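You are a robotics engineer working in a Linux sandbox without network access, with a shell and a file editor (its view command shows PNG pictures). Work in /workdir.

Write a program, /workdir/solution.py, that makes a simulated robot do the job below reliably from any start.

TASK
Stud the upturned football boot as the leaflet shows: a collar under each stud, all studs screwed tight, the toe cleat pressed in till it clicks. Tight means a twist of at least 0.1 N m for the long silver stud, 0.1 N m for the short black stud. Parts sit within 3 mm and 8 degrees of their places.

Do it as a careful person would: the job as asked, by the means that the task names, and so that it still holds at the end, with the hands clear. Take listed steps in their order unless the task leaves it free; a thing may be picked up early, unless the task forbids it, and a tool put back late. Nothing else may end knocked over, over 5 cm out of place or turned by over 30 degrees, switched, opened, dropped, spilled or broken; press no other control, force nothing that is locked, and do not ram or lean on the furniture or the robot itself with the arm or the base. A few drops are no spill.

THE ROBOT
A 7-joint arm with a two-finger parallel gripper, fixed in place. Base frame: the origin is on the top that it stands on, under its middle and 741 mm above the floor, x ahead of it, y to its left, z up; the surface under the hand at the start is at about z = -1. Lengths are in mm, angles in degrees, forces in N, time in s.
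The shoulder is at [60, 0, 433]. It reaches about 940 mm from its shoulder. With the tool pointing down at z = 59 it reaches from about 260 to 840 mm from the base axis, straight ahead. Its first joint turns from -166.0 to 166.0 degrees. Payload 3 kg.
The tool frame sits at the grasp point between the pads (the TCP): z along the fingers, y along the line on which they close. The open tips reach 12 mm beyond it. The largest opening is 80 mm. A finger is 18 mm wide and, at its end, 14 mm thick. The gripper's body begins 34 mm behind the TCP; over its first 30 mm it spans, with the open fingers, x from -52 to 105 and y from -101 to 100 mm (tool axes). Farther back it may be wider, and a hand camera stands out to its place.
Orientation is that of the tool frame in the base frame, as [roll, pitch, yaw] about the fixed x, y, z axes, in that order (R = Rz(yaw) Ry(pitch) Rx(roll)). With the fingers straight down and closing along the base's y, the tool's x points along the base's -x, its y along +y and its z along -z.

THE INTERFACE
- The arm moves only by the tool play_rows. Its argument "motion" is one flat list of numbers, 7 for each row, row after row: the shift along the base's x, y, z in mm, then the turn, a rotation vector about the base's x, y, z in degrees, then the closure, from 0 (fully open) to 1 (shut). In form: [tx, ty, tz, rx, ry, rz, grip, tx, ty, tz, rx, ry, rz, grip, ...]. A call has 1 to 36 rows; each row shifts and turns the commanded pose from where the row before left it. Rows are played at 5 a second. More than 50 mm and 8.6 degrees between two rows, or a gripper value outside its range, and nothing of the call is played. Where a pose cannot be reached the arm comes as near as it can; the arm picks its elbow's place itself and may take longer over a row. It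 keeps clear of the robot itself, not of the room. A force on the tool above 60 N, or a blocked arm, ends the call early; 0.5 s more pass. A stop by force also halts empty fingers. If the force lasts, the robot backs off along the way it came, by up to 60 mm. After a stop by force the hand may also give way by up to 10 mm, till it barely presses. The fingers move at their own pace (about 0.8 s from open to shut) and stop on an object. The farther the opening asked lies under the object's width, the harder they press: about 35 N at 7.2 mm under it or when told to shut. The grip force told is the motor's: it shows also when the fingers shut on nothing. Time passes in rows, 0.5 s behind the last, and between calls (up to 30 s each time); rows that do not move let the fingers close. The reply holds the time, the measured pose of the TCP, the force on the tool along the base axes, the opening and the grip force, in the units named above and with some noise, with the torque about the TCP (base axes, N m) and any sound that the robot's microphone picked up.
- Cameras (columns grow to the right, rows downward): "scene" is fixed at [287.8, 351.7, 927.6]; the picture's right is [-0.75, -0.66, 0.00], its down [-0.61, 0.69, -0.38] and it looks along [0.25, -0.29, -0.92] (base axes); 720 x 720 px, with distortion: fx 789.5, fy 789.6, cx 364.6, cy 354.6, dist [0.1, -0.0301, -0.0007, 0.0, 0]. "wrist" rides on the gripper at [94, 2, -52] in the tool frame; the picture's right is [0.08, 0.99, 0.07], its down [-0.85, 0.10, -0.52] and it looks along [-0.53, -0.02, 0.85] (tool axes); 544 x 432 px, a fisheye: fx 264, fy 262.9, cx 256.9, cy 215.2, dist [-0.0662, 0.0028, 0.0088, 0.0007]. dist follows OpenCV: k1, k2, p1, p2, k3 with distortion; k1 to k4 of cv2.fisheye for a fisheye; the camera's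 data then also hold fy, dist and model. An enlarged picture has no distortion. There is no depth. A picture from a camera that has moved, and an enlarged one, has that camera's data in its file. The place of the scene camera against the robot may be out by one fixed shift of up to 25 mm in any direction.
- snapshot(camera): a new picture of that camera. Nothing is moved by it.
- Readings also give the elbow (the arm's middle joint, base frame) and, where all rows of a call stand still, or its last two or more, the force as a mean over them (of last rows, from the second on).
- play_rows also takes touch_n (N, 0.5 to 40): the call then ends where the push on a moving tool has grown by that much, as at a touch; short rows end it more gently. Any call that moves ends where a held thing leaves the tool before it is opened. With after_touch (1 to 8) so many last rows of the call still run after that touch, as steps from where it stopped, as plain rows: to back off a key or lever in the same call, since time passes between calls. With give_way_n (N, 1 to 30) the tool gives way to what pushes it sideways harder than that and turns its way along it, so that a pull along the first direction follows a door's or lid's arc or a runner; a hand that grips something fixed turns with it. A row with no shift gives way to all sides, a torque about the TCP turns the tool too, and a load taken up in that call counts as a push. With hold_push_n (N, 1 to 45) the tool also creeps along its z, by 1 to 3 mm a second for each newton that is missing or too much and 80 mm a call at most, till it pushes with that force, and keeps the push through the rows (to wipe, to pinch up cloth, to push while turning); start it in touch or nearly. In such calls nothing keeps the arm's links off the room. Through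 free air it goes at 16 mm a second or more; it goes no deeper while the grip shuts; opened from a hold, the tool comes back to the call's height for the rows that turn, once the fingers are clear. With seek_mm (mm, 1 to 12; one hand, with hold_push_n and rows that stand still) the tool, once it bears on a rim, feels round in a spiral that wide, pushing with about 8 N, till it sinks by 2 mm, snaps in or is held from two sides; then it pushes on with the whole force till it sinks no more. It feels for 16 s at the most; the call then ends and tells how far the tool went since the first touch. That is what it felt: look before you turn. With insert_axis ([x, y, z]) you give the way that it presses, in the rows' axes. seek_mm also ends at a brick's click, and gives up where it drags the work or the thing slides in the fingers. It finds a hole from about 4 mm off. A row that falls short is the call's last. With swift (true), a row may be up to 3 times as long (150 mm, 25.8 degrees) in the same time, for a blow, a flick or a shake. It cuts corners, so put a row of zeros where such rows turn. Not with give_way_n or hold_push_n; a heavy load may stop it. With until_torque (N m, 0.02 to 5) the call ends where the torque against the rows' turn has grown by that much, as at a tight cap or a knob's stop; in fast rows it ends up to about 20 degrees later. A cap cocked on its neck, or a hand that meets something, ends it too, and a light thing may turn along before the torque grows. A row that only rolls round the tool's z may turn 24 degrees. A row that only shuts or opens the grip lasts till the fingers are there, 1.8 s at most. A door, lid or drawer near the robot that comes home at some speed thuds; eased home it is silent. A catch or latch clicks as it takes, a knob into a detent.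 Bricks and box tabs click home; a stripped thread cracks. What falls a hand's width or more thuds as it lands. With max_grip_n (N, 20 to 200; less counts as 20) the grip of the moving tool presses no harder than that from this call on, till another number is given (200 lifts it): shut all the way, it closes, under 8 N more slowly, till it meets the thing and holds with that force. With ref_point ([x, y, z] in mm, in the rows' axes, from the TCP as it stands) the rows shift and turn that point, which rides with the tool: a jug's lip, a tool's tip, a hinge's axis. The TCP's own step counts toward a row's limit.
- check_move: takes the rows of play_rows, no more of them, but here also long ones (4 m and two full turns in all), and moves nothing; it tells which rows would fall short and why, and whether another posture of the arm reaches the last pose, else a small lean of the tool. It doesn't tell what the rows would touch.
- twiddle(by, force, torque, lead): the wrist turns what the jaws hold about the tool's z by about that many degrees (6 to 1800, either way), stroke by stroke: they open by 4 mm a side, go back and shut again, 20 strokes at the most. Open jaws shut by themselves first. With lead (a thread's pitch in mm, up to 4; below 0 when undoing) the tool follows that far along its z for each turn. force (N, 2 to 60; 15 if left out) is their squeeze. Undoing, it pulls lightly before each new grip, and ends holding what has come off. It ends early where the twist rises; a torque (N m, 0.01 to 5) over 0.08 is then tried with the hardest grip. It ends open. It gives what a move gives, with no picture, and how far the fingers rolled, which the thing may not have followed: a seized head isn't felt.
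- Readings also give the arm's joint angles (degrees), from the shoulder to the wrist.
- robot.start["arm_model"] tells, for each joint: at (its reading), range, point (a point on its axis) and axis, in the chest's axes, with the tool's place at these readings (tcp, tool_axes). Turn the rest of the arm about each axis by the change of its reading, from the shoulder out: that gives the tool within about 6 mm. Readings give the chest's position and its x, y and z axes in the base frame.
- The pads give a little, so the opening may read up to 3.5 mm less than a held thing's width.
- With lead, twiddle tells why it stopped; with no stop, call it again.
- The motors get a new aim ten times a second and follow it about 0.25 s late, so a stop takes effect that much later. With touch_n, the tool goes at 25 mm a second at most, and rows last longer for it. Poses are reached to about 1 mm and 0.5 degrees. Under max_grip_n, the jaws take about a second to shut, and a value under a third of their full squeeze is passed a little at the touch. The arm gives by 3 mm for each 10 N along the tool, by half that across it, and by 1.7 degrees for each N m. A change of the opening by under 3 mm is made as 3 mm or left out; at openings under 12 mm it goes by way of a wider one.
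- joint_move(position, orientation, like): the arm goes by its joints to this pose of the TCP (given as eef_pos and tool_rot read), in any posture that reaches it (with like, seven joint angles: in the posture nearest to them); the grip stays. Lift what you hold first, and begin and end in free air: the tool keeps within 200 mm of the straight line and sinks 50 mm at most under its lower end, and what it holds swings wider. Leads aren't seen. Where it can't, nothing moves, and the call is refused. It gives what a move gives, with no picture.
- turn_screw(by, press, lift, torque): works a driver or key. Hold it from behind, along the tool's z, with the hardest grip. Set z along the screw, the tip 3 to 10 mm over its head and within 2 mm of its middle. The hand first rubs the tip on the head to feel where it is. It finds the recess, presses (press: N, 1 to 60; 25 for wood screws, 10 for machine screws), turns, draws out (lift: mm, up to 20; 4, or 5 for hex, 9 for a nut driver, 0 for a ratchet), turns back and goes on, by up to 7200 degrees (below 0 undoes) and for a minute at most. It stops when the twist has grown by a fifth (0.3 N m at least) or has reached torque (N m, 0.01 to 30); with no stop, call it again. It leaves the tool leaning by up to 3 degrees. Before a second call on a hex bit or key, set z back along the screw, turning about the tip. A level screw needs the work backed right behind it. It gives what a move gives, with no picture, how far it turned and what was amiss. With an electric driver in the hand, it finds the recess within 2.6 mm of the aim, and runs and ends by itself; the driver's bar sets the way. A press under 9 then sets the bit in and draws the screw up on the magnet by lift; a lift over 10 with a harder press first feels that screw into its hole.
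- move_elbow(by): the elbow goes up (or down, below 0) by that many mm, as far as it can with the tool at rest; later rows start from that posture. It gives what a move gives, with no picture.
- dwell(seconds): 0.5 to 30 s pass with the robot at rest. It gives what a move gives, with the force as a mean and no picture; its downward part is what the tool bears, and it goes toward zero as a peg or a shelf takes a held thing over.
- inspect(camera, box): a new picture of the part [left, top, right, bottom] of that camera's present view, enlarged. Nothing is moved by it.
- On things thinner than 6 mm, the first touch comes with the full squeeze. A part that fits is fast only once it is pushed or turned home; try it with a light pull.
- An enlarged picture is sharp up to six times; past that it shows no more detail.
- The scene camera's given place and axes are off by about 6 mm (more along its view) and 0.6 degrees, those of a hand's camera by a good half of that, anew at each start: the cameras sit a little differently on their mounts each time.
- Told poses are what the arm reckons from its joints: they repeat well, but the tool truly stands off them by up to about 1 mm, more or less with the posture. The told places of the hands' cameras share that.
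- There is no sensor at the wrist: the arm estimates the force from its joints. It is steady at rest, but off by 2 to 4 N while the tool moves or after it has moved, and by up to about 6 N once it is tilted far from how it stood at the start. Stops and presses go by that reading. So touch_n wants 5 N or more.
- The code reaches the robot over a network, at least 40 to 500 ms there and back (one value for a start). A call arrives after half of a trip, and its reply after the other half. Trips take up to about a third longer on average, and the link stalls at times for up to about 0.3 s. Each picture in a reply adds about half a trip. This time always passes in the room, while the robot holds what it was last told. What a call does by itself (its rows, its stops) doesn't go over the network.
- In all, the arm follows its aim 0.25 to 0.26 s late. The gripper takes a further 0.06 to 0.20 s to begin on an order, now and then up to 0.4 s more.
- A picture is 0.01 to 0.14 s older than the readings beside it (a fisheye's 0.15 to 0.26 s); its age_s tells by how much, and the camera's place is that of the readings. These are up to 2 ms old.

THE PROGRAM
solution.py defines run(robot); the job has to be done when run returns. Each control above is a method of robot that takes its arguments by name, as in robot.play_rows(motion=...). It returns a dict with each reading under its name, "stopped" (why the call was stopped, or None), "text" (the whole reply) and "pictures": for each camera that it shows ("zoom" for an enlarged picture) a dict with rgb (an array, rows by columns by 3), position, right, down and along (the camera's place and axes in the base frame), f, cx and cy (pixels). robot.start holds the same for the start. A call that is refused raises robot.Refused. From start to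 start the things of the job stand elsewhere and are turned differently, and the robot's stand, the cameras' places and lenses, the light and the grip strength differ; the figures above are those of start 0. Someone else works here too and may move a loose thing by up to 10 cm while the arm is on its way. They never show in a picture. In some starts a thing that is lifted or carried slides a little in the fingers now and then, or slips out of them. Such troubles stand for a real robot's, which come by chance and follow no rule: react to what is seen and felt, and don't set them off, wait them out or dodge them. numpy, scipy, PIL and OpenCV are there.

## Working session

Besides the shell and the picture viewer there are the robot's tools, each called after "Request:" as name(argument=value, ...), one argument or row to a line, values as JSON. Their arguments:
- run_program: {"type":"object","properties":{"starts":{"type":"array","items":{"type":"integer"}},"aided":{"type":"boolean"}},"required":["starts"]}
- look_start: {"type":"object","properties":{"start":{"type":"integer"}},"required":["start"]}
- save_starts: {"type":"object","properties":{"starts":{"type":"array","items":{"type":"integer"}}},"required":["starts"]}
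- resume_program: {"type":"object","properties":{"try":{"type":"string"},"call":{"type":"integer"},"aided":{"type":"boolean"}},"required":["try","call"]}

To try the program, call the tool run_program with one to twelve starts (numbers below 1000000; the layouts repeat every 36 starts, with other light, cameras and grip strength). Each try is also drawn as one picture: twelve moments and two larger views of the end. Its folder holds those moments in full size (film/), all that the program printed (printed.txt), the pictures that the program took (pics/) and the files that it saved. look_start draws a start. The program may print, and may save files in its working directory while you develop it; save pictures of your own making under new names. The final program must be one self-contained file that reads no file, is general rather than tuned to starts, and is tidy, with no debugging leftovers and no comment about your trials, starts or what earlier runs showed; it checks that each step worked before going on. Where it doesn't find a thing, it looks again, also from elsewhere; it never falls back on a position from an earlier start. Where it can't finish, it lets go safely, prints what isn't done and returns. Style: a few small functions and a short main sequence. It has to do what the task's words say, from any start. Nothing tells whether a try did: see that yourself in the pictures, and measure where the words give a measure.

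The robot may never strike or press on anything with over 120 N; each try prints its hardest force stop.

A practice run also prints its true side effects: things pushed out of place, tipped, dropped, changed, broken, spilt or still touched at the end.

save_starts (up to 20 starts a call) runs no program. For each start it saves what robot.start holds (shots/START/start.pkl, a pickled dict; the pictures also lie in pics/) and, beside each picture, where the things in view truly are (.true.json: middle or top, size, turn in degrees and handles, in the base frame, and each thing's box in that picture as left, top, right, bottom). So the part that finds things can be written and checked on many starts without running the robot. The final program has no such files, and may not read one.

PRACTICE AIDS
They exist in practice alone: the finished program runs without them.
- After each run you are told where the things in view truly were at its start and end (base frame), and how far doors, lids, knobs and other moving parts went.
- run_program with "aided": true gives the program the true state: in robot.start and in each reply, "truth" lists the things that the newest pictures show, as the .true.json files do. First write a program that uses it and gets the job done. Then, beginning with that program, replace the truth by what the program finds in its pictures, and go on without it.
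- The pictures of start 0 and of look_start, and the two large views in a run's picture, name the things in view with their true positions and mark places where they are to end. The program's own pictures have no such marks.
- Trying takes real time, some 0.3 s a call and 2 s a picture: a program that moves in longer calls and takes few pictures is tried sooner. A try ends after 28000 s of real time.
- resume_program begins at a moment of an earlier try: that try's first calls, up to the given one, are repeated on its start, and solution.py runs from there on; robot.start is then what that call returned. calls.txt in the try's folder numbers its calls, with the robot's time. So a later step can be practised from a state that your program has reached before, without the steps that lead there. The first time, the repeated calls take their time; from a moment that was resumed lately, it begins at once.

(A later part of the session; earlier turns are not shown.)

```bash
cd /workdir; cat src/00_head.py src/25_arm.py src/70_fit.py src/80_main.py
```

```text
"""Stud an upturned football boot: collars, screwed studs and a pressed-in toe cleat.

Lengths are in mm, angles in degrees.  All things are found by matching edge models to the
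pictures.  The models are drawn at scale 1; the scale of the set is measured on the boot.
"""
import collections
import contextlib
import itertools
import re
from dataclasses import dataclass, replace

import cv2
import numpy as np
from scipy import ndimage
from scipy.optimize import least_squares
from scipy.spatial import ConvexHull
from scipy.spatial.transform import Rotation

UP = np.array([0.0, 0.0, 1.0])


class Trouble(Exception):
    """A step did not work."""


def turn(*rotvec):
    return Rotation.from_rotvec(rotvec, degrees=True).as_matrix()


def unit(v):
    return v / (np.linalg.norm(v, axis=-1, keepdims=True) + 1e-12)


def bearing(v):
    return float(np.degrees(np.arctan2(v[1], v[0])))


def wrap(angle, period=360):
    return (angle + period / 2) % period - period / 2


def grid(*axes):
    return np.array(list(itertools.product(*axes)), float)




# ---------------------------------------------------------------- the arm

SHOULDER, LIMBS = np.array([60.0, 0.0, 433.0]), np.array([327, 393])
TIP, HOVER, START_TURN = 12.0, 30.0, 45
TORQUE, PRESS = 0.2, 48  # N m on a stud, N on the cleat


def tool_axes(heading, pitch=0.0):
    """Fingers down, the camera toward `heading`; a positive pitch raises the camera."""
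    return turn(0, 0, heading) @ turn(0, -pitch, 0) @ np.diag([1, -1, -1])


def attitude(hand):
    """Heading and pitch."""
    return bearing(hand.R[:, 1]) + 90, bearing([-hand.R[2, 2], hand.R[2, 0]])


def hand_at(p, R):
    return Thing("hand", np.asarray(p, float), R, 1.0)


def shifted(thing, shift):
    return replace(thing, p=thing.p + shift)


def raised(thing, height):
    return shifted(thing, height * UP)


def motion_between(a, b):
    """The shift and the turn that lead from one pose to another."""
    return np.r_[b.p - a.p, Rotation.from_matrix(b.R @ a.R.T).as_rotvec(True)]


def to_polar(hand):
    """Azimuth, radius, height, two angles of lean, and the last joint's spin from the middle of its range."""
    azimuth = bearing(hand.p - SHOULDER)
    R = turn(0, 0, -azimuth) @ hand.R
    lean = unit(np.cross(R[:, 2], UP)) * (180 - hand.tilt)
    spin = wrap(225 - bearing(turn(*-lean) @ R[:, 0]))
    return np.array([azimuth, radius_of(hand.p), hand.p[2], *lean[:2], spin])


def from_polar(azimuth, radius, z, lean_x, lean_y, spin):
    about = turn(0, 0, azimuth)
    return hand_at(SHOULDER * [1, 1, 0] + about @ [radius, 0, z], about @ turn(lean_x, lean_y, 0) @ tool_axes(225 - spin))


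def wrist(hand):
    flange = hand.world([0, 0, -207])
    return flange + hand.R[:, :2] @ unit(hand.local(SHOULDER)[:2]) * 88


def posture(hand):
    """About the joint angles for a pose, with the elbow straight up."""
    azimuth, _, _, _, lean, spin = to_polar(hand)
    reach = wrist(hand) - SHOULDER
    far, rise = np.linalg.norm(reach), np.degrees(np.arcsin(unit(reach)[2]))
    a, b = np.degrees(np.arccos(np.clip((far ** 2 + LIMBS ** 2 - LIMBS[::-1] ** 2) / (2 * far * LIMBS), -1, 1)))
    return np.array([azimuth, 75.4 - rise - a, 0, a + b + 26.7, 0, 77.9 + rise - b + lean, spin - 45])


def leaning_out(polar, elbow):
    """The pose with these polar coordinates, leaning outward as far as the elbow needs to stay under an angle."""
    polar = np.array(polar)
    while posture(from_polar(*polar))[3] > elbow and polar[4] < 40:
        polar[4] += 2
    return from_polar(*polar)


def radius_of(point):
    return np.hypot(*(point - SHOULDER)[:2])


def above(point, lean=0, spin=45):
    return leaning_out([bearing(point - SHOULDER), radius_of(point), point[2], 0, lean, spin], 173.5)


def route(arm, goal, height):
    """Poses up to a height, across and down again; near the base the hand keeps off and leans out."""
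    corners = np.array([to_polar(hand) for hand in (arm.aim, arm.aim, goal, goal)])
    corners[1:3, 2] = max(height, arm.aim.p[2], goal.p[2])
    corners[:2, 5] += 360 * round((arm.joints[6] + 45 - corners[0, 5]) / 360)
    poses = []
    for a, b in zip(corners, corners[1:]):
        count = int(np.linalg.norm((b - a) / [3, 35, 35, 5, 5, 7]) + 1.9)
        for q, p in zip(np.linspace(a, b, count), np.linspace(from_polar(*a).p, from_polar(*b).p, count) - SHOULDER):
            q[:2] = bearing(p), max(np.hypot(*p[:2]), min(q[1], 330))
            poses.append(leaning_out(q, 167))
    return poses + [goal]


class Arm:
    def __init__(self, robot):
        self.robot, self.reply = robot, robot.start
        self.aim, self.gap = self.hand, self.opening
        view = View.of(robot.start["pictures"]["wrist"])
        self.lens = replace(view, pos=self.hand.local(view.pos), axes=self.hand.R.T @ view.axes)
        self.mount, self.skin = np.zeros(6), body_skin(self.lens)
        self.load, self.span, self.failed, self.clicked = None, 0.0, [], False

    @property
    def hand(self):
        return hand_at(self.reply["eef_pos"], Rotation.from_euler("xyz", self.reply["tool_rot"], True).as_matrix())

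    @property
    def opening(self):
        return self.reply["opening"]

    @property
    def push(self):
        return self.reply["wrist_force"][2]

    @property
    def joints(self):
        return self.reply["joint angles"]

    @property
    def held(self):
        return replace(self.load, p=self.hand.world(self.load.p), R=self.hand.R @ self.load.R)

    def holds(self, part):
        self.load = replace(part, p=self.hand.local(part.p), R=self.hand.R.T @ part.R)

    def bringing(self, point, R):
        """The hand, with axes R, that brings the held part to a point."""
        return hand_at(point - R @ self.load.p, R)

    @contextlib.contextmanager
    def attempt(self, hand):
        """Remember a pose as one to avoid if what is done there fails."""
        try:
            yield
        except Trouble:
            self.failed.append(hand)
            raise

    def play(self, steps, **options):
        """Play shifts and turns; tells whether they were stopped."""
        for i in range(0, len(steps), 36):
            self.reply = self.robot.play_rows(motion=self.rows(steps[i:i + 36]), **options)
            self.clicked |= bool(re.search("heard:.*(snap|click)", self.reply["text"]))
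            hindrance = re.search("out of reach|blocked", self.reply["text"])
            if hindrance:
                self.aim = self.hand
                raise Trouble(f"a pose is {hindrance[0]}")
            if self.reply["stopped"]:
                self.aim = self.hand
                return True
        return False

    def rows(self, steps):
        return [float(x) for step in steps for x in (*step, max(0, 1 - self.gap / 80))]

    def follow(self, poses, step=45, rest=0, **options):
        steps = []
        for pose in poses:
            move = motion_between(self.aim, pose)
            count = int(max(np.linalg.norm(move[:3]) / step, np.linalg.norm(move[3:]) / 8.4)) + 1
            steps += [move / count] * count
            self.aim = pose
        stopped = self.play(steps + [np.zeros(6)] * rest, **options)
        drift = 0.3 * motion_between(self.aim, self.hand)
        self.aim = hand_at(self.aim.p + drift[:3], turn(*drift[3:]) @ self.aim.R)
        return stopped

    def reaches(self, goal, *further):
        """Whether the joints allow the way to a pose and on from there; only leaning ones are in doubt."""
        poses = [self.aim, *route(self, goal, 230)[::-4][::-1], *further]
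        steps = list(map(motion_between, poses, poses[1:]))
        return goal.tilt > 172 or "would fall short" not in self.robot.check_move(motion=self.rows(steps))

    def go(self, goal, height, **descent):
        poses = route(self, goal, height)
        summit = max(range(len(poses)), key=lambda i: (round(poses[i].p[2]), i))
        if self.follow(poses[:summit]) or self.untwist(self.aim) or self.follow(poses[summit:], rest=2, **descent):
            raise Trouble("the hand is stopped on its way")

    def unwind(self):
        """Roll the hand back a little if the last joint is near one of its ends."""
        spin = self.joints[6] + 45
        if abs(spin) > 155:
            self.follow([replace(self.aim, R=self.aim.R @ turn(0, 0, -spin / 5))])

    def untwist(self, pose):
        """If the shoulder or the forearm has twisted far, take a plain posture in free air over a pose."""
        if (abs(self.joints[2]) > 35 or abs(self.joints[4]) > 120) and abs(to_polar(pose)[3]) < 8:
            clear, pose = (raised(hand, max(0, 250 - hand.p[2])) for hand in (self.aim, pose))
            for _ in range(8):
                with contextlib.suppress(Trouble):
                    self.follow([clear])
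                if self.hand.p[2] > 205:
                    return self.repose(pose)

    def repose(self, pose):
        angles = Rotation.from_matrix(pose.R).as_euler("xyz", True)
        with contextlib.suppress(self.robot.Refused):
            self.reply = self.robot.joint_move(position=pose.p.tolist(), orientation=angles.tolist(),
                                               like=posture(pose).tolist())
            self.aim = pose

    def touch_down(self, hand, step=1):
        """Go straight down toward a pose; tells whether something was met."""
        met = self.follow([hand], step=step, touch_n=6)
        if met and np.hypot(*(self.hand.p - hand.p)[:2]) < 2:
            self.aim = raised(hand, self.hand.p[2] - hand.p[2])
        return met

    def lower(self, hand, beyond=0):
        """Feel the way down to a pose, or a little beyond it, slowly at the end; gives the height over it."""
        self.touch_down(raised(hand, 4), 3.5)
        self.touch_down(raised(hand, -beyond))
        return self.hand.p[2] - hand.p[2]

    def lift(self, height):
        self.follow([raised(self.aim, height)], step=12, rest=2)

    def jaws(self, gap, force=20):
        self.gap = gap
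        self.play([np.zeros(6)] * 2, max_grip_n=force)

    def twiddle(self):
        """Turn what stands between the jaws; tells whether it has come tight."""
        self.reply = self.robot.twiddle(by=950, lead=0.8, force=30, torque=TORQUE)
        self.aim = self.hand
        return "rose to the torque" in self.reply["text"]

    def look(self, point=None, half=30):
        """The wrist camera's picture, or an enlarged one of `half` mm to each side of a point."""
        if point is None:
            return remount(View.of(self.robot.snapshot(camera="wrist")["pictures"]["wrist"]), self.mount)
        size = np.array(self.lens.rgb.shape[1::-1])
        spot = self.hand.local(point)
        reach = np.clip(self.lens.focal[0] * np.arctan(half / np.linalg.norm(spot - self.lens.pos)), 40, 170)
        middle = np.clip(self.lens.project(spot), reach, size - reach)
        reply = self.robot.inspect(camera="wrist", box=[int(x) for x in (*(middle - reach), *(middle + reach))])
        return remount(View.of(reply["pictures"]["zoom"]), self.mount)


def remount(view, change):
    return replace(view, pos=view.pos + view.axes @ change[:3], axes=view.axes @ turn(*change[3:]))


# ---------------------------------------------------------------- fitting a part

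def hand_screens(arm):
    return [planes_of(arm.hand.world(finger)) for finger in both_fingers(FINGER, arm.opening)]


def plan_placing(arm, bench, place):
    """The heading at which to put the held part in its place."""
    pitch, obstacles = slant(arm.held, arm.hand), bench.obstacles(place.p)
    stand = bench.boot.world(WAIST) + (place.p[2] - foot(place, True)) * UP
    options = []
    first = bearing(place.R[:, 0]) + 90 * (abs(arm.load.R[1, 0]) > 0.7)
    for heading in first + np.arange(0, 360, 180 if place.kind == "cleat" else 15):
        swings = (0, START_TURN / 2, START_TURN) if family(place) == "stud" else [0]
        hands = [arm.bringing(stand, tool_axes(heading, max(0, pitch))),
                 *(arm.bringing(place.p, tool_axes(heading - swing, pitch)) for swing in swings)]
        faults = sum(not in_reach(hand) or body_room(arm, hand, obstacles) < 5
                     or finger_room(raised(hand, 2), arm.span + PLAY, obstacles) < 0.5 for hand in hands)
        options.append((10 * faults + reluctance(arm, hands[1]), heading, hands))
    for cost, heading, hands in sorted(options):
        if arm.reaches(hands[1], *hands):
            note('placing', wrap(heading - bearing(bench.boot.R[:, 0])), pitch, cost)
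            return heading
    raise Trouble(f"the arm cannot bring the {place.kind} to its place")


def apart(view, a, b):
    """The distance between two things across the line of sight."""
    return np.linalg.norm(np.cross(a.p - b.p, unit(a.p - view.pos)))


def gauge(arm, bench, R):
    """Touch the held part down on the sole, and see there just how it sits in the fingers."""
    spot = bench.boot.world(WAIST)
    hand = arm.bringing(spot - foot(replace(arm.load, p=np.zeros(3), R=R @ arm.load.R), True) * UP, R)
    travel(arm, bench, raised(hand, 22))
    check_hold(arm)
    if abs(arm.lower(hand, 8)) > 7:
        raise Trouble("the sole is not felt where it should be")
    arm.follow([], rest=2)
    view, held, screens = arm.look(arm.held.middle, 25), arm.held, hand_screens(arm)
    firm = held.kind == "cleat"  # its flat sides do not turn between the pads
    loose = freedom([2, 2, 0], [0.5, 1, 1] if firm else [0.5, 3, 4], tool_axes(bearing(R[:, 0])))
    fits = []
    for lean in [0] if firm else range(-30, 31, 6):
        guess = rest_on(view, replace(held, R=turn(*lean * R[:, 1]) @ held.R), spot[2], True)
        fit = refine(view, match(view, rolled(guess), 5 if firm else 9, 0.3, screens)[0], loose, 0.15, screens)
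        surprise = min(abs(slant(fit, hand) - slant(held, hand)), 99 if family(fit) == "stud" else fit.tilt)
        fits.append(replace(rest_on(view, fit, spot[2], True), score=fit.score - surprise / 150))
    part = rest_on(view, refine(view, best(fits), loose / 2, 0.1, screens), spot[2], True)
    note('gauge', part, 'in hand', arm.hand.local(part.p), 'was', arm.load.p, 'slant', slant(part, arm.hand), slant(arm.held, arm.hand)); show(arm, 'held', view, [part], screens)
    if part.score < 0.2:
        raise Trouble(f"the {part.kind} cannot be made out in the fingers")
    arm.holds(part)


def sight(arm, bench, place, R):
    """Hover behind a place and find its exact middle."""
    kind = {"collar": "insert", "stud": "blue collar", "cleat": "holes"}[family(place)]
    mark = replace(raised(place, bench.boot.p[2] - place.p[2]), kind=kind)
    hover = arm.bringing(mark.p + 34 * R[:, 2] / R[2, 2], R)
    arm.follow([raised(arm.aim, 40), raised(hover, 10), raised(hover, 10), hover], step=25, rest=3)
    view, screens = arm.look((mark.middle + arm.held.middle) / 2, 42), hand_screens(arm)
    seen = locate(view, mark, 12, screens + [planes_of(arm.held.world(SHAPES[place.kind].corners))])
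    held = locate(view, arm.held, 7, screens)
    slid = apart(view, held, arm.held)
    note('sight', seen, bench.boot.R.T @ (seen.p - mark.p), 'slid', slid, held.score); show(arm, 'site', view, [seen, held], screens, half=30)
    if seen.score < 0.4 or slid > 1.2:
        raise Trouble(f"the {place.kind} and its place are not seen where they should be")
    bench.boot = shifted(bench.boot, seen.p - mark.p)
    return seen.p


def home_in(arm, hand):
    """Ease down to a pose until the readings agree with it; the joints stick a little."""
    arm.follow([raised(hand, 3)], step=8)
    for height in (1, 0, 1, 0, 1, 0):
        arm.follow([raised(hand, height)])
        if np.hypot(*(arm.hand.p - hand.p)[:2]) < 0.35:
            break


def thread_catches(arm):
    """Give the held stud a first turn under a light push, and try with a light pull whether it stays."""
    pushed = arm.hand.p[2] - 2
    arm.play([[0, 0, -1, 0, 0, 0]] * 2 + [[0, 0, 0, 0, 0, -START_TURN / 9]] * 9 + [[0] * 6] * 2,
             ref_point=(arm.held.p - arm.hand.p).tolist())
    level = arm.hand.p[2]
    arm.play([[0, 0, (level + 1.5 - pushed) / 3, 0, 0, 0]] * 3 + [[0] * 6] * 2)
    arm.aim = arm.hand
    note('catch', level - pushed, arm.hand.p[2] - level)
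    return arm.hand.p[2] - level < 0.45


def offer(arm, bench, place):
    """Lower the held part until it has entered its place."""
    heading = plan_placing(arm, bench, place)
    rim = place.scale * {"collar": INSERT, "stud": COLLAR + SHANK, "cleat": PIN}[family(place)]
    with arm.attempt(arm.bringing(place.p, tool_axes(heading, slant(arm.held, arm.hand)))):
        looking = tool_axes(heading, max(0, slant(arm.held, arm.hand)))
        gauge(arm, bench, looking)
        middle = sight(arm, bench, place, looking)
        R = tool_axes(heading, slant(arm.held, arm.hand))
        arm.follow([arm.bringing(middle + 32 * UP, R)], step=20)
        for offset in (0, 0.8, -0.8):
            spot = middle + turn(0, 0, heading) @ [offset, 0, 0]
            home_in(arm, arm.bringing(spot + (rim + 1.4) * UP, R))
            check_hold(arm)
            before = (arm.held.p - middle) @ turn(0, 0, heading)
            arm.touch_down(arm.bringing(spot - 2 * UP, R))
            note('offer', place.kind, offset, 'before', before, 'after', (arm.held.p - middle) @ turn(0, 0, heading), 'sunk', rim - (arm.held.p - middle)[2])
            check_hold(arm)
            if thread_catches(arm) if family(place) == "stud" else arm.held.p[2] - middle[2] < rim - 3:
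                return
        raise Trouble(f"the {place.kind} does not go in")


def misplacement(arm, bench, place):
    """How far from its place a part is seen to be; a stud is measured from its collar."""
    view, screens = arm.look(place.middle, 32), hand_screens(arm)
    if family(place) == "stud":
        collar = replace(place, kind="blue collar", p=place.world(-COLLAR * UP))
        shift = locate(view, collar, 6, screens + [planes_of(place.world(SHAPES[place.kind].corners))]).p - collar.p
        place, bench.boot = shifted(place, shift), shifted(bench.boot, shift)
    part = locate(view, place, 8, screens + below(place.p[2]))
    note('misplacement', part, apart(view, part, place)); show(arm, 'done', view, [part], screens + below(place.p[2]))
    return apart(view, part, place) if part.score > 0.45 else np.inf


def check_flat(arm, bench, place):
    if misplacement(arm, bench, place) > 2.5:
        raise Trouble(f"the {place.kind} does not lie flat")


def screw_in(arm, bench, place):
    """Turn a stud stroke by stroke until it withstands the torque and is seen to be down."""
    for spin in (0, 0, 0, 0, 60, -60):
        hand = above(place.p + (TIP + 3.2) * UP, 0, spin)
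        arm.gap = 16 * place.scale + PLAY
        arm.go(raised(hand, 20), 0)
        arm.lower(hand)
        arm.jaws(0)
        if arm.opening < 8:
            break
        tight = arm.twiddle()
        arm.gap = 16 * place.scale + PLAY
        arm.lift(HOVER)
        if tight and misplacement(arm, bench, place) < 1.3:
            return
    raise Trouble(f"the {place.kind} does not come tight")


def press_in(arm, bench, place):
    """Press on the cleat with shut fingers, harder and harder, until it has clicked and is felt to be down."""
    hand = above(place.world(CLEAT * UP) + TIP * UP)
    arm.gap = 0
    arm.go(raised(hand, 20), 0)
    height = arm.lower(hand, 5)
    for _ in range(16):
        if arm.clicked or height < -3 or arm.push > PRESS or arm.play([[0, 0, -1, 0, 0, 0]] * 2 + [[0] * 6] * 3):
            break
        height = arm.hand.p[2] - hand.p[2]
    arm.lift(2 * HOVER)
    arm.aim = arm.hand
    note('pressed', height, arm.clicked)
    if not arm.clicked or abs(height) > 2:
        raise Trouble("the cleat does not click")


# ---------------------------------------------------------------- the job

def set_up(arm):
    """Find the boot and what stands round it, at the second try if need be."""
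    with contextlib.suppress(Trouble):
        return find_bench(arm, calibrate(arm, find_boot(arm)))
    note('TROUBLE set_up')
    return find_bench(arm, calibrate(arm, find_boot(arm)))


def recover(arm, bench, regrasp):
    """After a failed try, see where the boot stands and whether the part is still held."""
    bench.leeway = 0
    if arm.load and arm.opening < arm.span - 5:
        arm.load, bench.loose = None, []
    with contextlib.suppress(Trouble):
        arm.unwind()
    arm.untwist(above(bench.boot.p))
    relocate_boot(arm, bench)
    if arm.load and regrasp and not (arm.load.kind == "cleat" and fit_to_place(arm.held, arm.hand)):
        set_down(arm, bench)


def persist(step, tries, arm, bench):
    """Try a step for the part that is due until it works."""
    for attempt in range(tries):
        try:
            note('=====', step.__name__, *STEPS[bench.done], attempt)
            if attempt:
                recover(arm, bench, regrasp=attempt % 3 == 0)
            return step(arm, bench, bench.due())
        except Trouble as trouble:
            note('TROUBLE', trouble)
            last = trouble
    raise last


def fit_part(arm, bench, place):
    if arm.load is None:
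        fetch(arm, bench, place.kind)
    offer(arm, bench, bench.due())
    let_go(arm)
    persist({"collar": check_flat, "stud": screw_in, "cleat": press_in}[family(place)], 3, arm, bench)


def clear_away(arm, bench):
    """Put down what is still held, slide the boot back if it is far from its place, and take the hand away."""
    with contextlib.suppress(Trouble):
        if arm.load and arm.opening > 3:
            set_down(arm, bench)
    for _ in range(5):
        with contextlib.suppress(Trouble):
            plan = np.linalg.norm(bench.boot.p - bench.home.p) > 40 and boot_push(arm, bench, bench.home.p)
            if not plan:
                return travel(arm, bench, above(bench.boot.p + 200 * UP))
            push(arm, bench, *plan)


def run(robot):
    arm, bench = Arm(robot), None
    try:
        bench = set_up(arm)
        note(bench.board, bench.leaflet)
        while bench.done < len(STEPS):
            persist(fit_part, 14, arm, bench)
            bench.done += 1
            keep('state%02d_%d' % (bench.done, arm.robot.n), dict(bench.__dict__, mount=arm.mount, aim=arm.aim, gap=arm.gap))
    except (Trouble, robot.Refused) as trouble:
        left = bench.needed() if bench else collections.Counter(kind for kind, _ in STEPS)
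        print(f"Not fitted: {', '.join(f'{count} x {kind}' for kind, count in left.items())} ({trouble}).")
    if bench:
        clear_away(arm, bench)
```

```bash
cd /workdir; cat src/40_bench.py src/50_room.py
```

```text
# ---------------------------------------------------------------- the bench and its loose parts

ROBOT_FOOT = [grid((-170, 147), (-116, 216), (55, 102)), lathe((95, 100), (85, 520), sides=12, x=SHOULDER[0])]
LEAFLET = np.array([(x, y, z) for x in (-210, 210) for y, z in ((0, 0), (0, 3), (151, 265), (193, 0))])
WALL = grid((-1500, 1500), (170, 900), (0, 1500))
TINTS = {"blue collar": (-0.2, 0.5, -0.4), "orange collar": (0.72, -0.6, -0.5), "black stud": (0.1, -0.05, -0.9),
         "silver stud": (0.12, -0.05, -0.2), "cleat": (0, 0, 0.1)}


@dataclass
class Bench:
    """What is known of the things on the table."""
    boot: Thing
    board: Thing
    leaflet: Thing
    white: np.ndarray
    home: Thing
    loose: tuple = ()
    laid_at: tuple = ()
    done: int = 0
    surveys: int = 0
    leeway: float = 0.0
    board_follows: bool = False

    def due(self):
        """The next part, in its place."""
        return seat(self.boot, *STEPS[self.done])

    def due_in_reach(self, margin=0):
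        return radius_of(self.due().p) > 288 + margin

    def on_boot(self):
        return landmarks(self.boot)[:6] + [seat(self.boot, *step) for step in STEPS[:self.done]]

    def needed(self):
        return collections.Counter(kind for kind, _ in STEPS[self.done:])

    def forget(self, point):
        self.loose = [part for part in self.loose if np.linalg.norm(part.middle - point) > 12]

    def enter(self, part):
        self.forget(part.middle)
        self.loose.append(part)

    def carries(self, part):
        return self.board.local(part.middle)[2] > BOARD

    def on_sole(self, part):
        return part.middle[2] > self.boot.p[2]

    def boot_has_room(self):
        """Whether the stand is on the board and clear of loose parts, and the board clear of the leaflet."""
        return (all(outside(self.floors()[4][0], part.p) > 14 for part in self.loose)
                and np.all(np.abs(self.board.local(self.boot.p)[:2] + [15, 0]) < [38, 65])
                and self.leaflet.local(self.board.world(TRAYS[0] * [0.75, 1, 1]))[:, 1].max() < -2)

    def floors(self):
        """Solids that a part may lie on, from the table up, each with the height of its top."""
        solids = [self.board.world(grid((-2000, 2000), (-2000, 2000), (2 * TABLE, TABLE))),
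                  *map(self.board.world, TRAYS), self.boot.world(grid((-136, 136), (-65, 65), (BOARD, PLATE))),
                  self.boot.world(np.r_[SOLE, SOLE + PLATE * UP])]
        return [(planes_of(solid), solid[:, 2].max()) for solid in solids]

    def furniture(self):
        solids = [*ROBOT_FOOT, self.leaflet.world(LEAFLET), self.leaflet.world(WALL)]
        return [planes for planes, _ in self.floors()] + list(map(planes_of, solids))

    def obstacles(self, apart_from):
        """Solids to keep clear of, less the leeway: they are drawn generously, and a loose part may be brushed."""
        solids = [planes + [0, 0, 0, self.leeway / 3] for planes in self.furniture()]
        for parts, leeway in (self.loose, self.leeway), (self.on_boot(), min(self.leeway, 6)):
            solids += [np.c_[FACETS, leeway - (part.world(SHAPES[part.kind].corners) @ FACETS.T).max(0)]
                       for part in parts if np.hypot(*(part.middle - apart_from)[:2]) > 11]
        return solids

    def moved(self, shift, with_board):
        """The bench as it would be with the boot shifted."""
        along = shift * with_board
        return replace(self, boot=shifted(self.boot, shift), board=shifted(self.board, along),
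                       loose=[shifted(part, along * self.carries(part)) for part in self.loose])


FACETS = np.r_[ring(1, 0, 12), [UP]]
CORE = ring(8, 4, 12)


def ground(floors, points):
    """The height of the highest floor under each point."""
    return np.max([np.where(outside(planes, points * [1, 1, 0] + (top - 1) * UP) < 0, top, -np.inf)
                   for planes, top in floors], axis=0)


def stances(kind, at_slot):
    """The ways in which a part may lie or lean; only a slot holds a stud or the cleat upright."""
    if "collar" in kind:
        ways = [(0, 0), (180, 0), *grid((25, 52, 128), range(0, 360, 30))]
    else:
        ways = [*grid((58, 90), range(0, 360, 15)),
                *grid([0 if at_slot else 180], range(0, 60 if "stud" in kind else 180, 15))]
    return [turn(0, 0, yaw) @ turn(*tilt * axis) for tilt, yaw in ways for axis in np.eye(3)[:1 + (kind == "cleat")]]


def rolled(part):
    """A stud turned about its axis in all the ways that look different."""
    return [replace(part, R=part.R @ turn(0, 0, roll)) for roll in range(0, 60 if "stud" in part.kind else 1, 15)]


def locate(view, guess, reach, screens):
    """Find a thing near a guess, at the height and with the lean of the guess."""
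    fits = match(view, rolled(guess), reach, 0.3, screens)[:2]
    return best(refine(view, fit, freedom([1, 1, 0], [0, 0, 3]), 0.12, screens) for fit in [guess, *fits])


def foot(part, whole=False):
    """The height of a part's lowest point; shank and pins count only for the whole."""
    corners = SHAPES[part.kind].corners
    return part.world(corners[whole | (corners[:, 2] >= 0)])[:, 2].min()


def rest_on(view, part, level, whole=False):
    """Move a part along the line of sight until it rests on a level."""
    middle = view.at_height(part.middle, part.middle[2] + level - foot(part, whole))
    return replace(part, p=part.p + middle - part.middle)


def below(level):
    return [np.array([[0, 0, 1, -level]])]


def plausible(bench, part, level):
    """Whether a fit rests on this level and is not a thing that belongs to the boot."""
    floors, fixed = bench.floors(), bench.on_boot()[6 * ("collar" in part.kind):]
    return (abs(ground(floors, part.middle + ring(4, 0, 8)) - level).min() < 1
            and distance([planes for planes, top in floors if top > level] or below(level), part.world(CORE)) > -1
            and all(np.linalg.norm(part.middle - other.middle) > 14 for other in fixed))


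def examine(view, bench, kind, spot, reach):
    """The best fit of a part of this kind that rests near a spot."""
    mm = np.linalg.norm(spot - view.pos) / 1000
    at_slot = np.linalg.norm(bench.board.local(spot) - SLOTS, axis=1).min() < 24
    fits = []
    for level in set(ground(bench.floors(), spot + ring(12, 0, 8))):
        screens = below(level) + [planes for planes, top in bench.floors()[:4] if top > level]
        guesses = [rest_on(view, Thing(kind, spot - 4 * R[:, 2], R, bench.boot.scale), level)
                   for R in bench.board.R @ stances(kind, at_slot)]
        guesses = sum(map(rolled, match(view, guesses, reach, 0.25 + mm, screens[:1])[:16]), [])
        for part in match(view, guesses, reach, 0.25 + mm, screens)[:6]:
            lean = 0 if part.tilt % 179 < 2 else 6
            part = rest_on(view, refine(view, part, freedom([2, 2, 0], [lean, lean, 8]), mm, screens), level)
            fits.append(replace(part, score=(part.score - 0.005 * lean) * (1 if plausible(bench, part, level) else 0.3)))
    return best(fits)


def tint(rgb, white):
    """Redness, blueness and lightness against a reference colour."""
    return np.log((rgb + 10.0) / (white + 10.0)) @ np.array([[1, 0, 0], [-1, -1, 0.4], [0, 1, 0]])


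def colour_at(view, points, percentile=50):
    return np.percentile(sample(view.rgb, view.project(points)[None])[0], percentile, axis=0)


def recognise(view, bench, kinds, spot, reach):
    """The best fit among some kinds; which kind a stud is, its shape and its lightness tell together."""
    part = best(examine(view, bench, kind, spot, reach) for kind in kinds)
    if "stud" not in part.kind or part.score < 0.3:
        return part
    lightness = tint(colour_at(view, part.world(ring(4, 6)), 15), bench.white)[2]
    silver, black = (examine(view, bench, kind, part.middle, 6) for kind in ("silver stud", "black stud"))
    return silver if silver.score + 2 * (lightness + 0.58) > black.score else black


def blobs(view, middle):
    """Spots of about a part's size that stand out in hue or lightness, each with its colour."""
    rgb = view.patch(middle, 200, 1, from_above=True).rgb
    difference = np.nan_to_num(tint(rgb, cv2.medianBlur(np.nan_to_num(rgb).astype(np.uint8), 45)))
    contrast = np.linalg.norm(difference, axis=2)
    strength = ndimage.gaussian_filter(contrast, 5) - ndimage.gaussian_filter(contrast, 12)
    peaks = (strength == ndimage.maximum_filter(strength, 11)) & (strength > 0.018)
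    for v, u in np.argwhere(peaks & ndimage.minimum_filter(rgb[..., 0] >= 0, 21, mode="constant")):
        near = np.s_[v - 8:v + 9, u - 8:u + 9]
        yield middle + [u - 200, 200 - v, 0], np.median(rgb[near][contrast[near] >= np.median(contrast[near])], axis=0)


def parts_in(view, bench, middle):
    """The loose parts that a picture shows round a point."""
    floors, furniture = bench.floors(), bench.furniture()
    for point, rgb in blobs(view, middle):
        spots = np.array([view.at_height(point, top + 5) for _, top in floors])
        spot = spots[ground(floors, spots) > spots[:, 2] - 6][-1]
        if (any(hidden_by(planes, spot[None] + 8 * UP, view.pos)[0] for planes in furniture)
                or any(np.linalg.norm(spot - part.p) < 16 for part in bench.on_boot()[6:])):
            continue
        latitude = min(0.3 + 0.12 * bench.surveys, 0.7)
        kinds = [kind for kind in bench.needed() if np.linalg.norm(tint(rgb, bench.white) - TINTS[kind]) < latitude]
        if kinds:
            yield recognise(view, bench, kinds, spot, 14)


def find_board(view, board):
    turned = [replace(board, R=turn(0, 0, yaw) @ board.R) for yaw in range(-10, 11, 2)]
    return best(refine(view, fit, freedom([3, 3, 0], [0, 0, 1]), 1.2) for fit in [board, *match(view, turned, 80, 2.5)[:3]])


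def find_leaflet(view, board):
    guesses = [Thing("leaflet", board.world([0, 0, TABLE]) + board.R @ [x, y, 0], turn(0, 0, yaw) @ board.R, 1.0)
               for x, y, yaw in grid(range(-120, 121, 6), range(135, 220, 5), range(-8, 9, 2))]
    patch = view.patch(board.world([0, 200, TABLE]), 420, 3)
    field = patch.edge_field(1.2, 0.1)
    leaflet = max(guesses, key=lambda guess: agreement(field, *guess.edges(patch)[1:]))
    return refine(view, leaflet, freedom([3, 3, 0], [0, 0, 1]), 1.0)


def find_bench(arm, boot):
    arm.go(lookout(boot.world([30, 130, BOARD])), 330)
    view = arm.look()
    board = find_board(view, replace(boot, kind="board"))
    return Bench(boot, board, find_leaflet(view, board), colour_at(view, boot.world(SOLE * 0.5)), boot)


def relocate_boot(arm, bench):
    for height, spin, reach in (130, 45, 40), (220, -45, 120), (220, 135, 160):
        travel(arm, bench, above(bench.boot.p + height * UP, 0, spin))
        seen = track_boot(arm.look(), bench.boot, reach, range(-reach // 3, reach // 3, 3))
        note('relocate', seen, bench.boot.local(seen.p))
        if seen.score > 0.5:
            bench.boot = refine(arm.look(seen.p, 160), seen, freedom([3, 3, 0], [0, 0, 2]), 0.5)
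            return
    raise Trouble("the boot is nowhere to be seen")


def relocate_board(arm, bench):
    """Find the board anew; the parts that lie on it have gone along with it."""
    travel(arm, bench, lookout(bench.board.world([30, 130, BOARD])))
    old, view = bench.board, arm.look()
    new = best(find_board(view, replace(old, p=p)) for p in (old.p, bench.boot.p))
    note('board', new, old.local(new.p))
    if new.score > 0.35 and np.abs(new.world(TRAYS[0]) - old.world(TRAYS[0])).max() > 4:
        bench.board, bench.board_follows = new, np.linalg.norm(new.p - old.p) > 10
        bench.loose = [replace(part, p=new.world(old.local(part.p)), R=new.R @ old.R.T @ part.R)
                       if bench.carries(part) else part for part in bench.loose]


def lookout(point, spin=45):
    """A pose from which the camera looks steeply down on a point."""
    radius = radius_of(point)
    lean = np.interp(radius, [550, 720], [25, 0]) * (spin == 45)
    return from_polar(np.clip(bearing(point - SHOULDER), -105, 105), np.clip(radius + 2 * lean, 330, 780), 330, 0, lean, spin)


def survey(arm, bench):
    """Look over the table, first where the parts are laid out, until all that are still needed are seen."""
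    seen, spin = [], (45, 45, 135, -45)[bench.surveys % 4]
    bench.surveys += 1
    for i, (x, y) in enumerate([(30, 130), (210, 0), (-230, 100), (-280, -40), (0, -140), (0, 0), (300, -180), (330, 100),
                                (-450, 100), (-450, -180), (-150, -330), (150, -330), (480, -40)]):
        spot = bench.board.world([x, y, BOARD])
        with contextlib.suppress(Trouble):
            travel(arm, bench, lookout(spot, spin))
        for part in parts_in(arm.look(spot, 175), bench, spot):
            if 0.36 < part.score < 0.65:
                before = part
                part = recognise(arm.look(part.middle), bench, [part.kind], part.middle, 8)
                note('second', before, part)
            seen += [part] * (part.score > 0.45)
        bench.loose = []
        for part in sorted(seen, key=lambda part: part.score):
            bench.enter(part)
        if i >= 3 and not bench.needed() - collections.Counter(part.kind for part in bench.loose):
            break
    note('survey', *(f"{p.kind} {p.score:.2f} t{p.tilt:.0f} {p.middle.round()};" for p in bench.loose)); keep('bench%d' % arm.robot.n, dict(bench.__dict__, mount=arm.mount))


# ---------------------------------------------------------------- room for the hand

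def wires(corners, step):
    """Points along all the lines between some corners."""
    return np.vstack([np.linspace(a, b, int(np.linalg.norm(b - a) / step) + 2)
                      for a, b in itertools.combinations(corners, 2)])


FINGER = np.array([(x, y, z) for x in (-9, 9) for y, z in ((0, TIP), (14, TIP), (0, -34), (28, -34))])
FINGER_SKIN = wires(FINGER, 5)
PALM = [np.r_[grid((-22, 22), (-102, 102), [-34]), grid((-32, 32), (-102, 102), (-55, -103))],
        grid((-52, -30), (-16, 16), (-75, -34)), grid((-25, 25), (-95, 0), (-158, -103))]


def both_fingers(points, gap):
    return [(points + [0, gap / 2, 0]) * [1, side, 1] for side in (1, -1)]


def body_skin(lens):
    """Points on the gripper's body and camera, and on the camera's line of sight to the fingers."""
    camera = lens.pos + grid((-17, 17), (-14, 14), (-30, 0)) @ lens.axes.T
    return np.vstack([wires(corners, 10) for corners in (*PALM, camera, np.outer([0.3, 1], lens.pos))])


def distance(obstacles, points):
    columns = np.insert(points.reshape(-1, 3), 3, 1, axis=1).T.copy()
    return min((planes @ columns).max(0).min() for planes in obstacles)


def body_room(arm, hand, obstacles):
    """The room left round the gripper, the last links, and the forearm's head, which stands out beside the wrist."""
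    joint = wrist(hand)
    links = np.r_[hand.world(np.outer([-150, -200, -250], UP)), np.linspace(joint, SHOULDER, 12)[:3]]
    head = joint + np.outer([50, 95], unit(np.cross(hand.R[:, 2], joint - hand.p)))
    return min(distance(obstacles, hand.world(arm.skin)), distance(obstacles, links) - 65, distance(obstacles, head) - 56)


def finger_room(hand, gap, obstacles):
    return distance(obstacles, hand.world(both_fingers(FINGER_SKIN, gap)))


def in_reach(hand):
    """A first judgement of the joints' ranges; the last joint of a leaning hand is left to the arm's own check."""
    spin = 150 if hand.tilt > 160 else 175
    return all(43 < q[3] < 171 and q[5] > -30 and abs(q[6] + 45) < spin for q in map(posture, (hand, raised(hand, HOVER))))


# ---------------------------------------------------------------- choosing a grasp

GRIP_HEIGHT = {"collar": 3.8, "stud": 6.0, "cleat": 8.0}
PITCHES, PLAY, PUSH_GAP = range(-65, 91, 5), 8, 30
PAD = grid(np.arange(-7, 7.1, 0.5), [0], np.arange(3, TIP, 0.1))


def family(part):
    return part.kind.split()[-1]


def width(part, hand):
    """How wide a part is between the jaws."""
    return part.scale * np.ptp(SHAPES[part.kind].corners, axis=0)[np.abs(hand.R[:, 1] @ part.R).argmax()]


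def slant(part, hand):
    """The pitch that the hand needs to hold this part upright."""
    axis = part.R[:, 2] @ hand.R
    return bearing([-axis[2], axis[0]])


def fit_to_place(part, hand):
    return -28 < slant(part, hand) < 48 and abs(part.R[:, 2] @ hand.R[:, 1]) < 0.5


def hand_on(part, R, side=0):
    """The hand, with axes R, whose pads (or one side of them) take a part most surely, and how slight that hold is."""
    final, pad = fit_to_place(part, hand_at(part.p, R)), PAD[side * PAD[:, 0] >= 5.5 * abs(side)]
    contact = part.world((GRIP_HEIGHT[family(part)] - 2 * (not final)) * UP)
    corners = contact + (np.array([[[-9, 0, TIP]], [[9, 0, TIP]]]) - pad) @ R.T
    free = corners[..., 2] - foot(part)
    if final:
        free = np.minimum(free, part.local(corners)[..., 2] + 3 * (family(part) == "stud"))
    slight = 1 / (TIP - pad[:, 2]) + 2 / (9 - abs(pad[:, 0])) + 100 * np.maximum(0.8 - free.min(0), 0)
    return hand_at(contact - R @ pad[slight.argmin()], R), slight.min()


def grasp_headings(part, bench):
    """Headings at which the jaws may close on a part, each with a cost."""
    if part.kind == "cleat" and abs(part.R[2, 1]) < 0.3:
        return [(bearing(part.R[:, 1]) + side, 0) for side in (90, -90)]
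    if 8 < part.tilt < 172:
        offs = [-8, 0, 8] + [90] * (abs(part.tilt - 90) < 12) + [-50, -35, 35, 50] * (bench.leeway > 0)
        return [(bearing(part.R[:, 2]) + side + off, abs(off) / 20) for side, off in grid((0, 180), offs)]
    return [(bearing(bench.boot.R[:, 0]) + off, 0) for off in np.arange(0, 360, 7.5)]


def angle_between(a, b):
    return np.degrees(np.arccos(np.clip((np.sum(a.R * b.R) - 1) / 2, -1, 1)))


def reluctance(arm, hand):
    """A cost for turning the hand, for joints near their ends, and for poses like those that have failed."""
    failures = sum(max(0, 1 - angle_between(hand, other) / 30) for other in arm.failed
                   if np.linalg.norm(hand.p - other.p) < 15)
    if failures > 2.5:
        return np.inf
    q = posture(hand)
    strain = max(0, 60 - q[3]) / 15 + max(0, -10 - q[5]) / 50 + max(0, abs(q[6] + 45) - 100) / 100
    return np.interp(angle_between(hand, arm.aim), [4, 8, 180], [0, 0.3, 0.45]) + strain + 1.5 * failures


def cheapest(arm, options, obstacles):
    """The pose, among (cost, pose, opening) options, that costs least once the room round it is counted in."""
    lowest, choice = np.inf, None
    for cost, hand, gap in sorted(((cost + reluctance(arm, hand), hand, gap) for cost, hand, gap in options),
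                                  key=lambda option: option[0]):
        if cost < lowest and in_reach(hand) and finger_room(hand, gap, obstacles) > 0.3:
            room = body_room(arm, hand, obstacles)
            cost += max(0, 15 - room) / 15 + 0.4 * (finger_room(hand, gap + 6, obstacles) < 0.3)
            if room > 4 and cost < lowest and arm.reaches(hand):
                lowest, choice = cost, hand
    return choice


def grasps(bench, part):
    """Hand poses that take a part, each with a cost; the dearest are those that call for a second grasp."""
    sides = (0, 1, -1) if 8 < part.tilt < 172 else [0]
    for (heading, cost), pitch, side in itertools.product(grasp_headings(part, bench), PITCHES, sides):
        if part.tilt > 8 or fit_to_place(part, hand_at(part.p, tool_axes(heading, pitch))):
            hand, slight = hand_on(part, tool_axes(heading, pitch), side)
            askew = min(abs(slant(part, hand) - 10), 90)
            if not fit_to_place(part, hand):
                cost += 6 + np.interp(abs(slant(part, hand)), [90, 120, 150], [0, 1, 5]) * (family(part) == "collar")
            if slight < 5:
                yield cost + slight + askew / 300 + abs(pitch) / 150, hand, width(part, hand) + PLAY


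def plan_grasp(arm, bench, part, options=None):
    """The best hand pose for taking a part, or None where there is no room."""
    return cheapest(arm, options or grasps(bench, part), bench.obstacles(part.middle))
```

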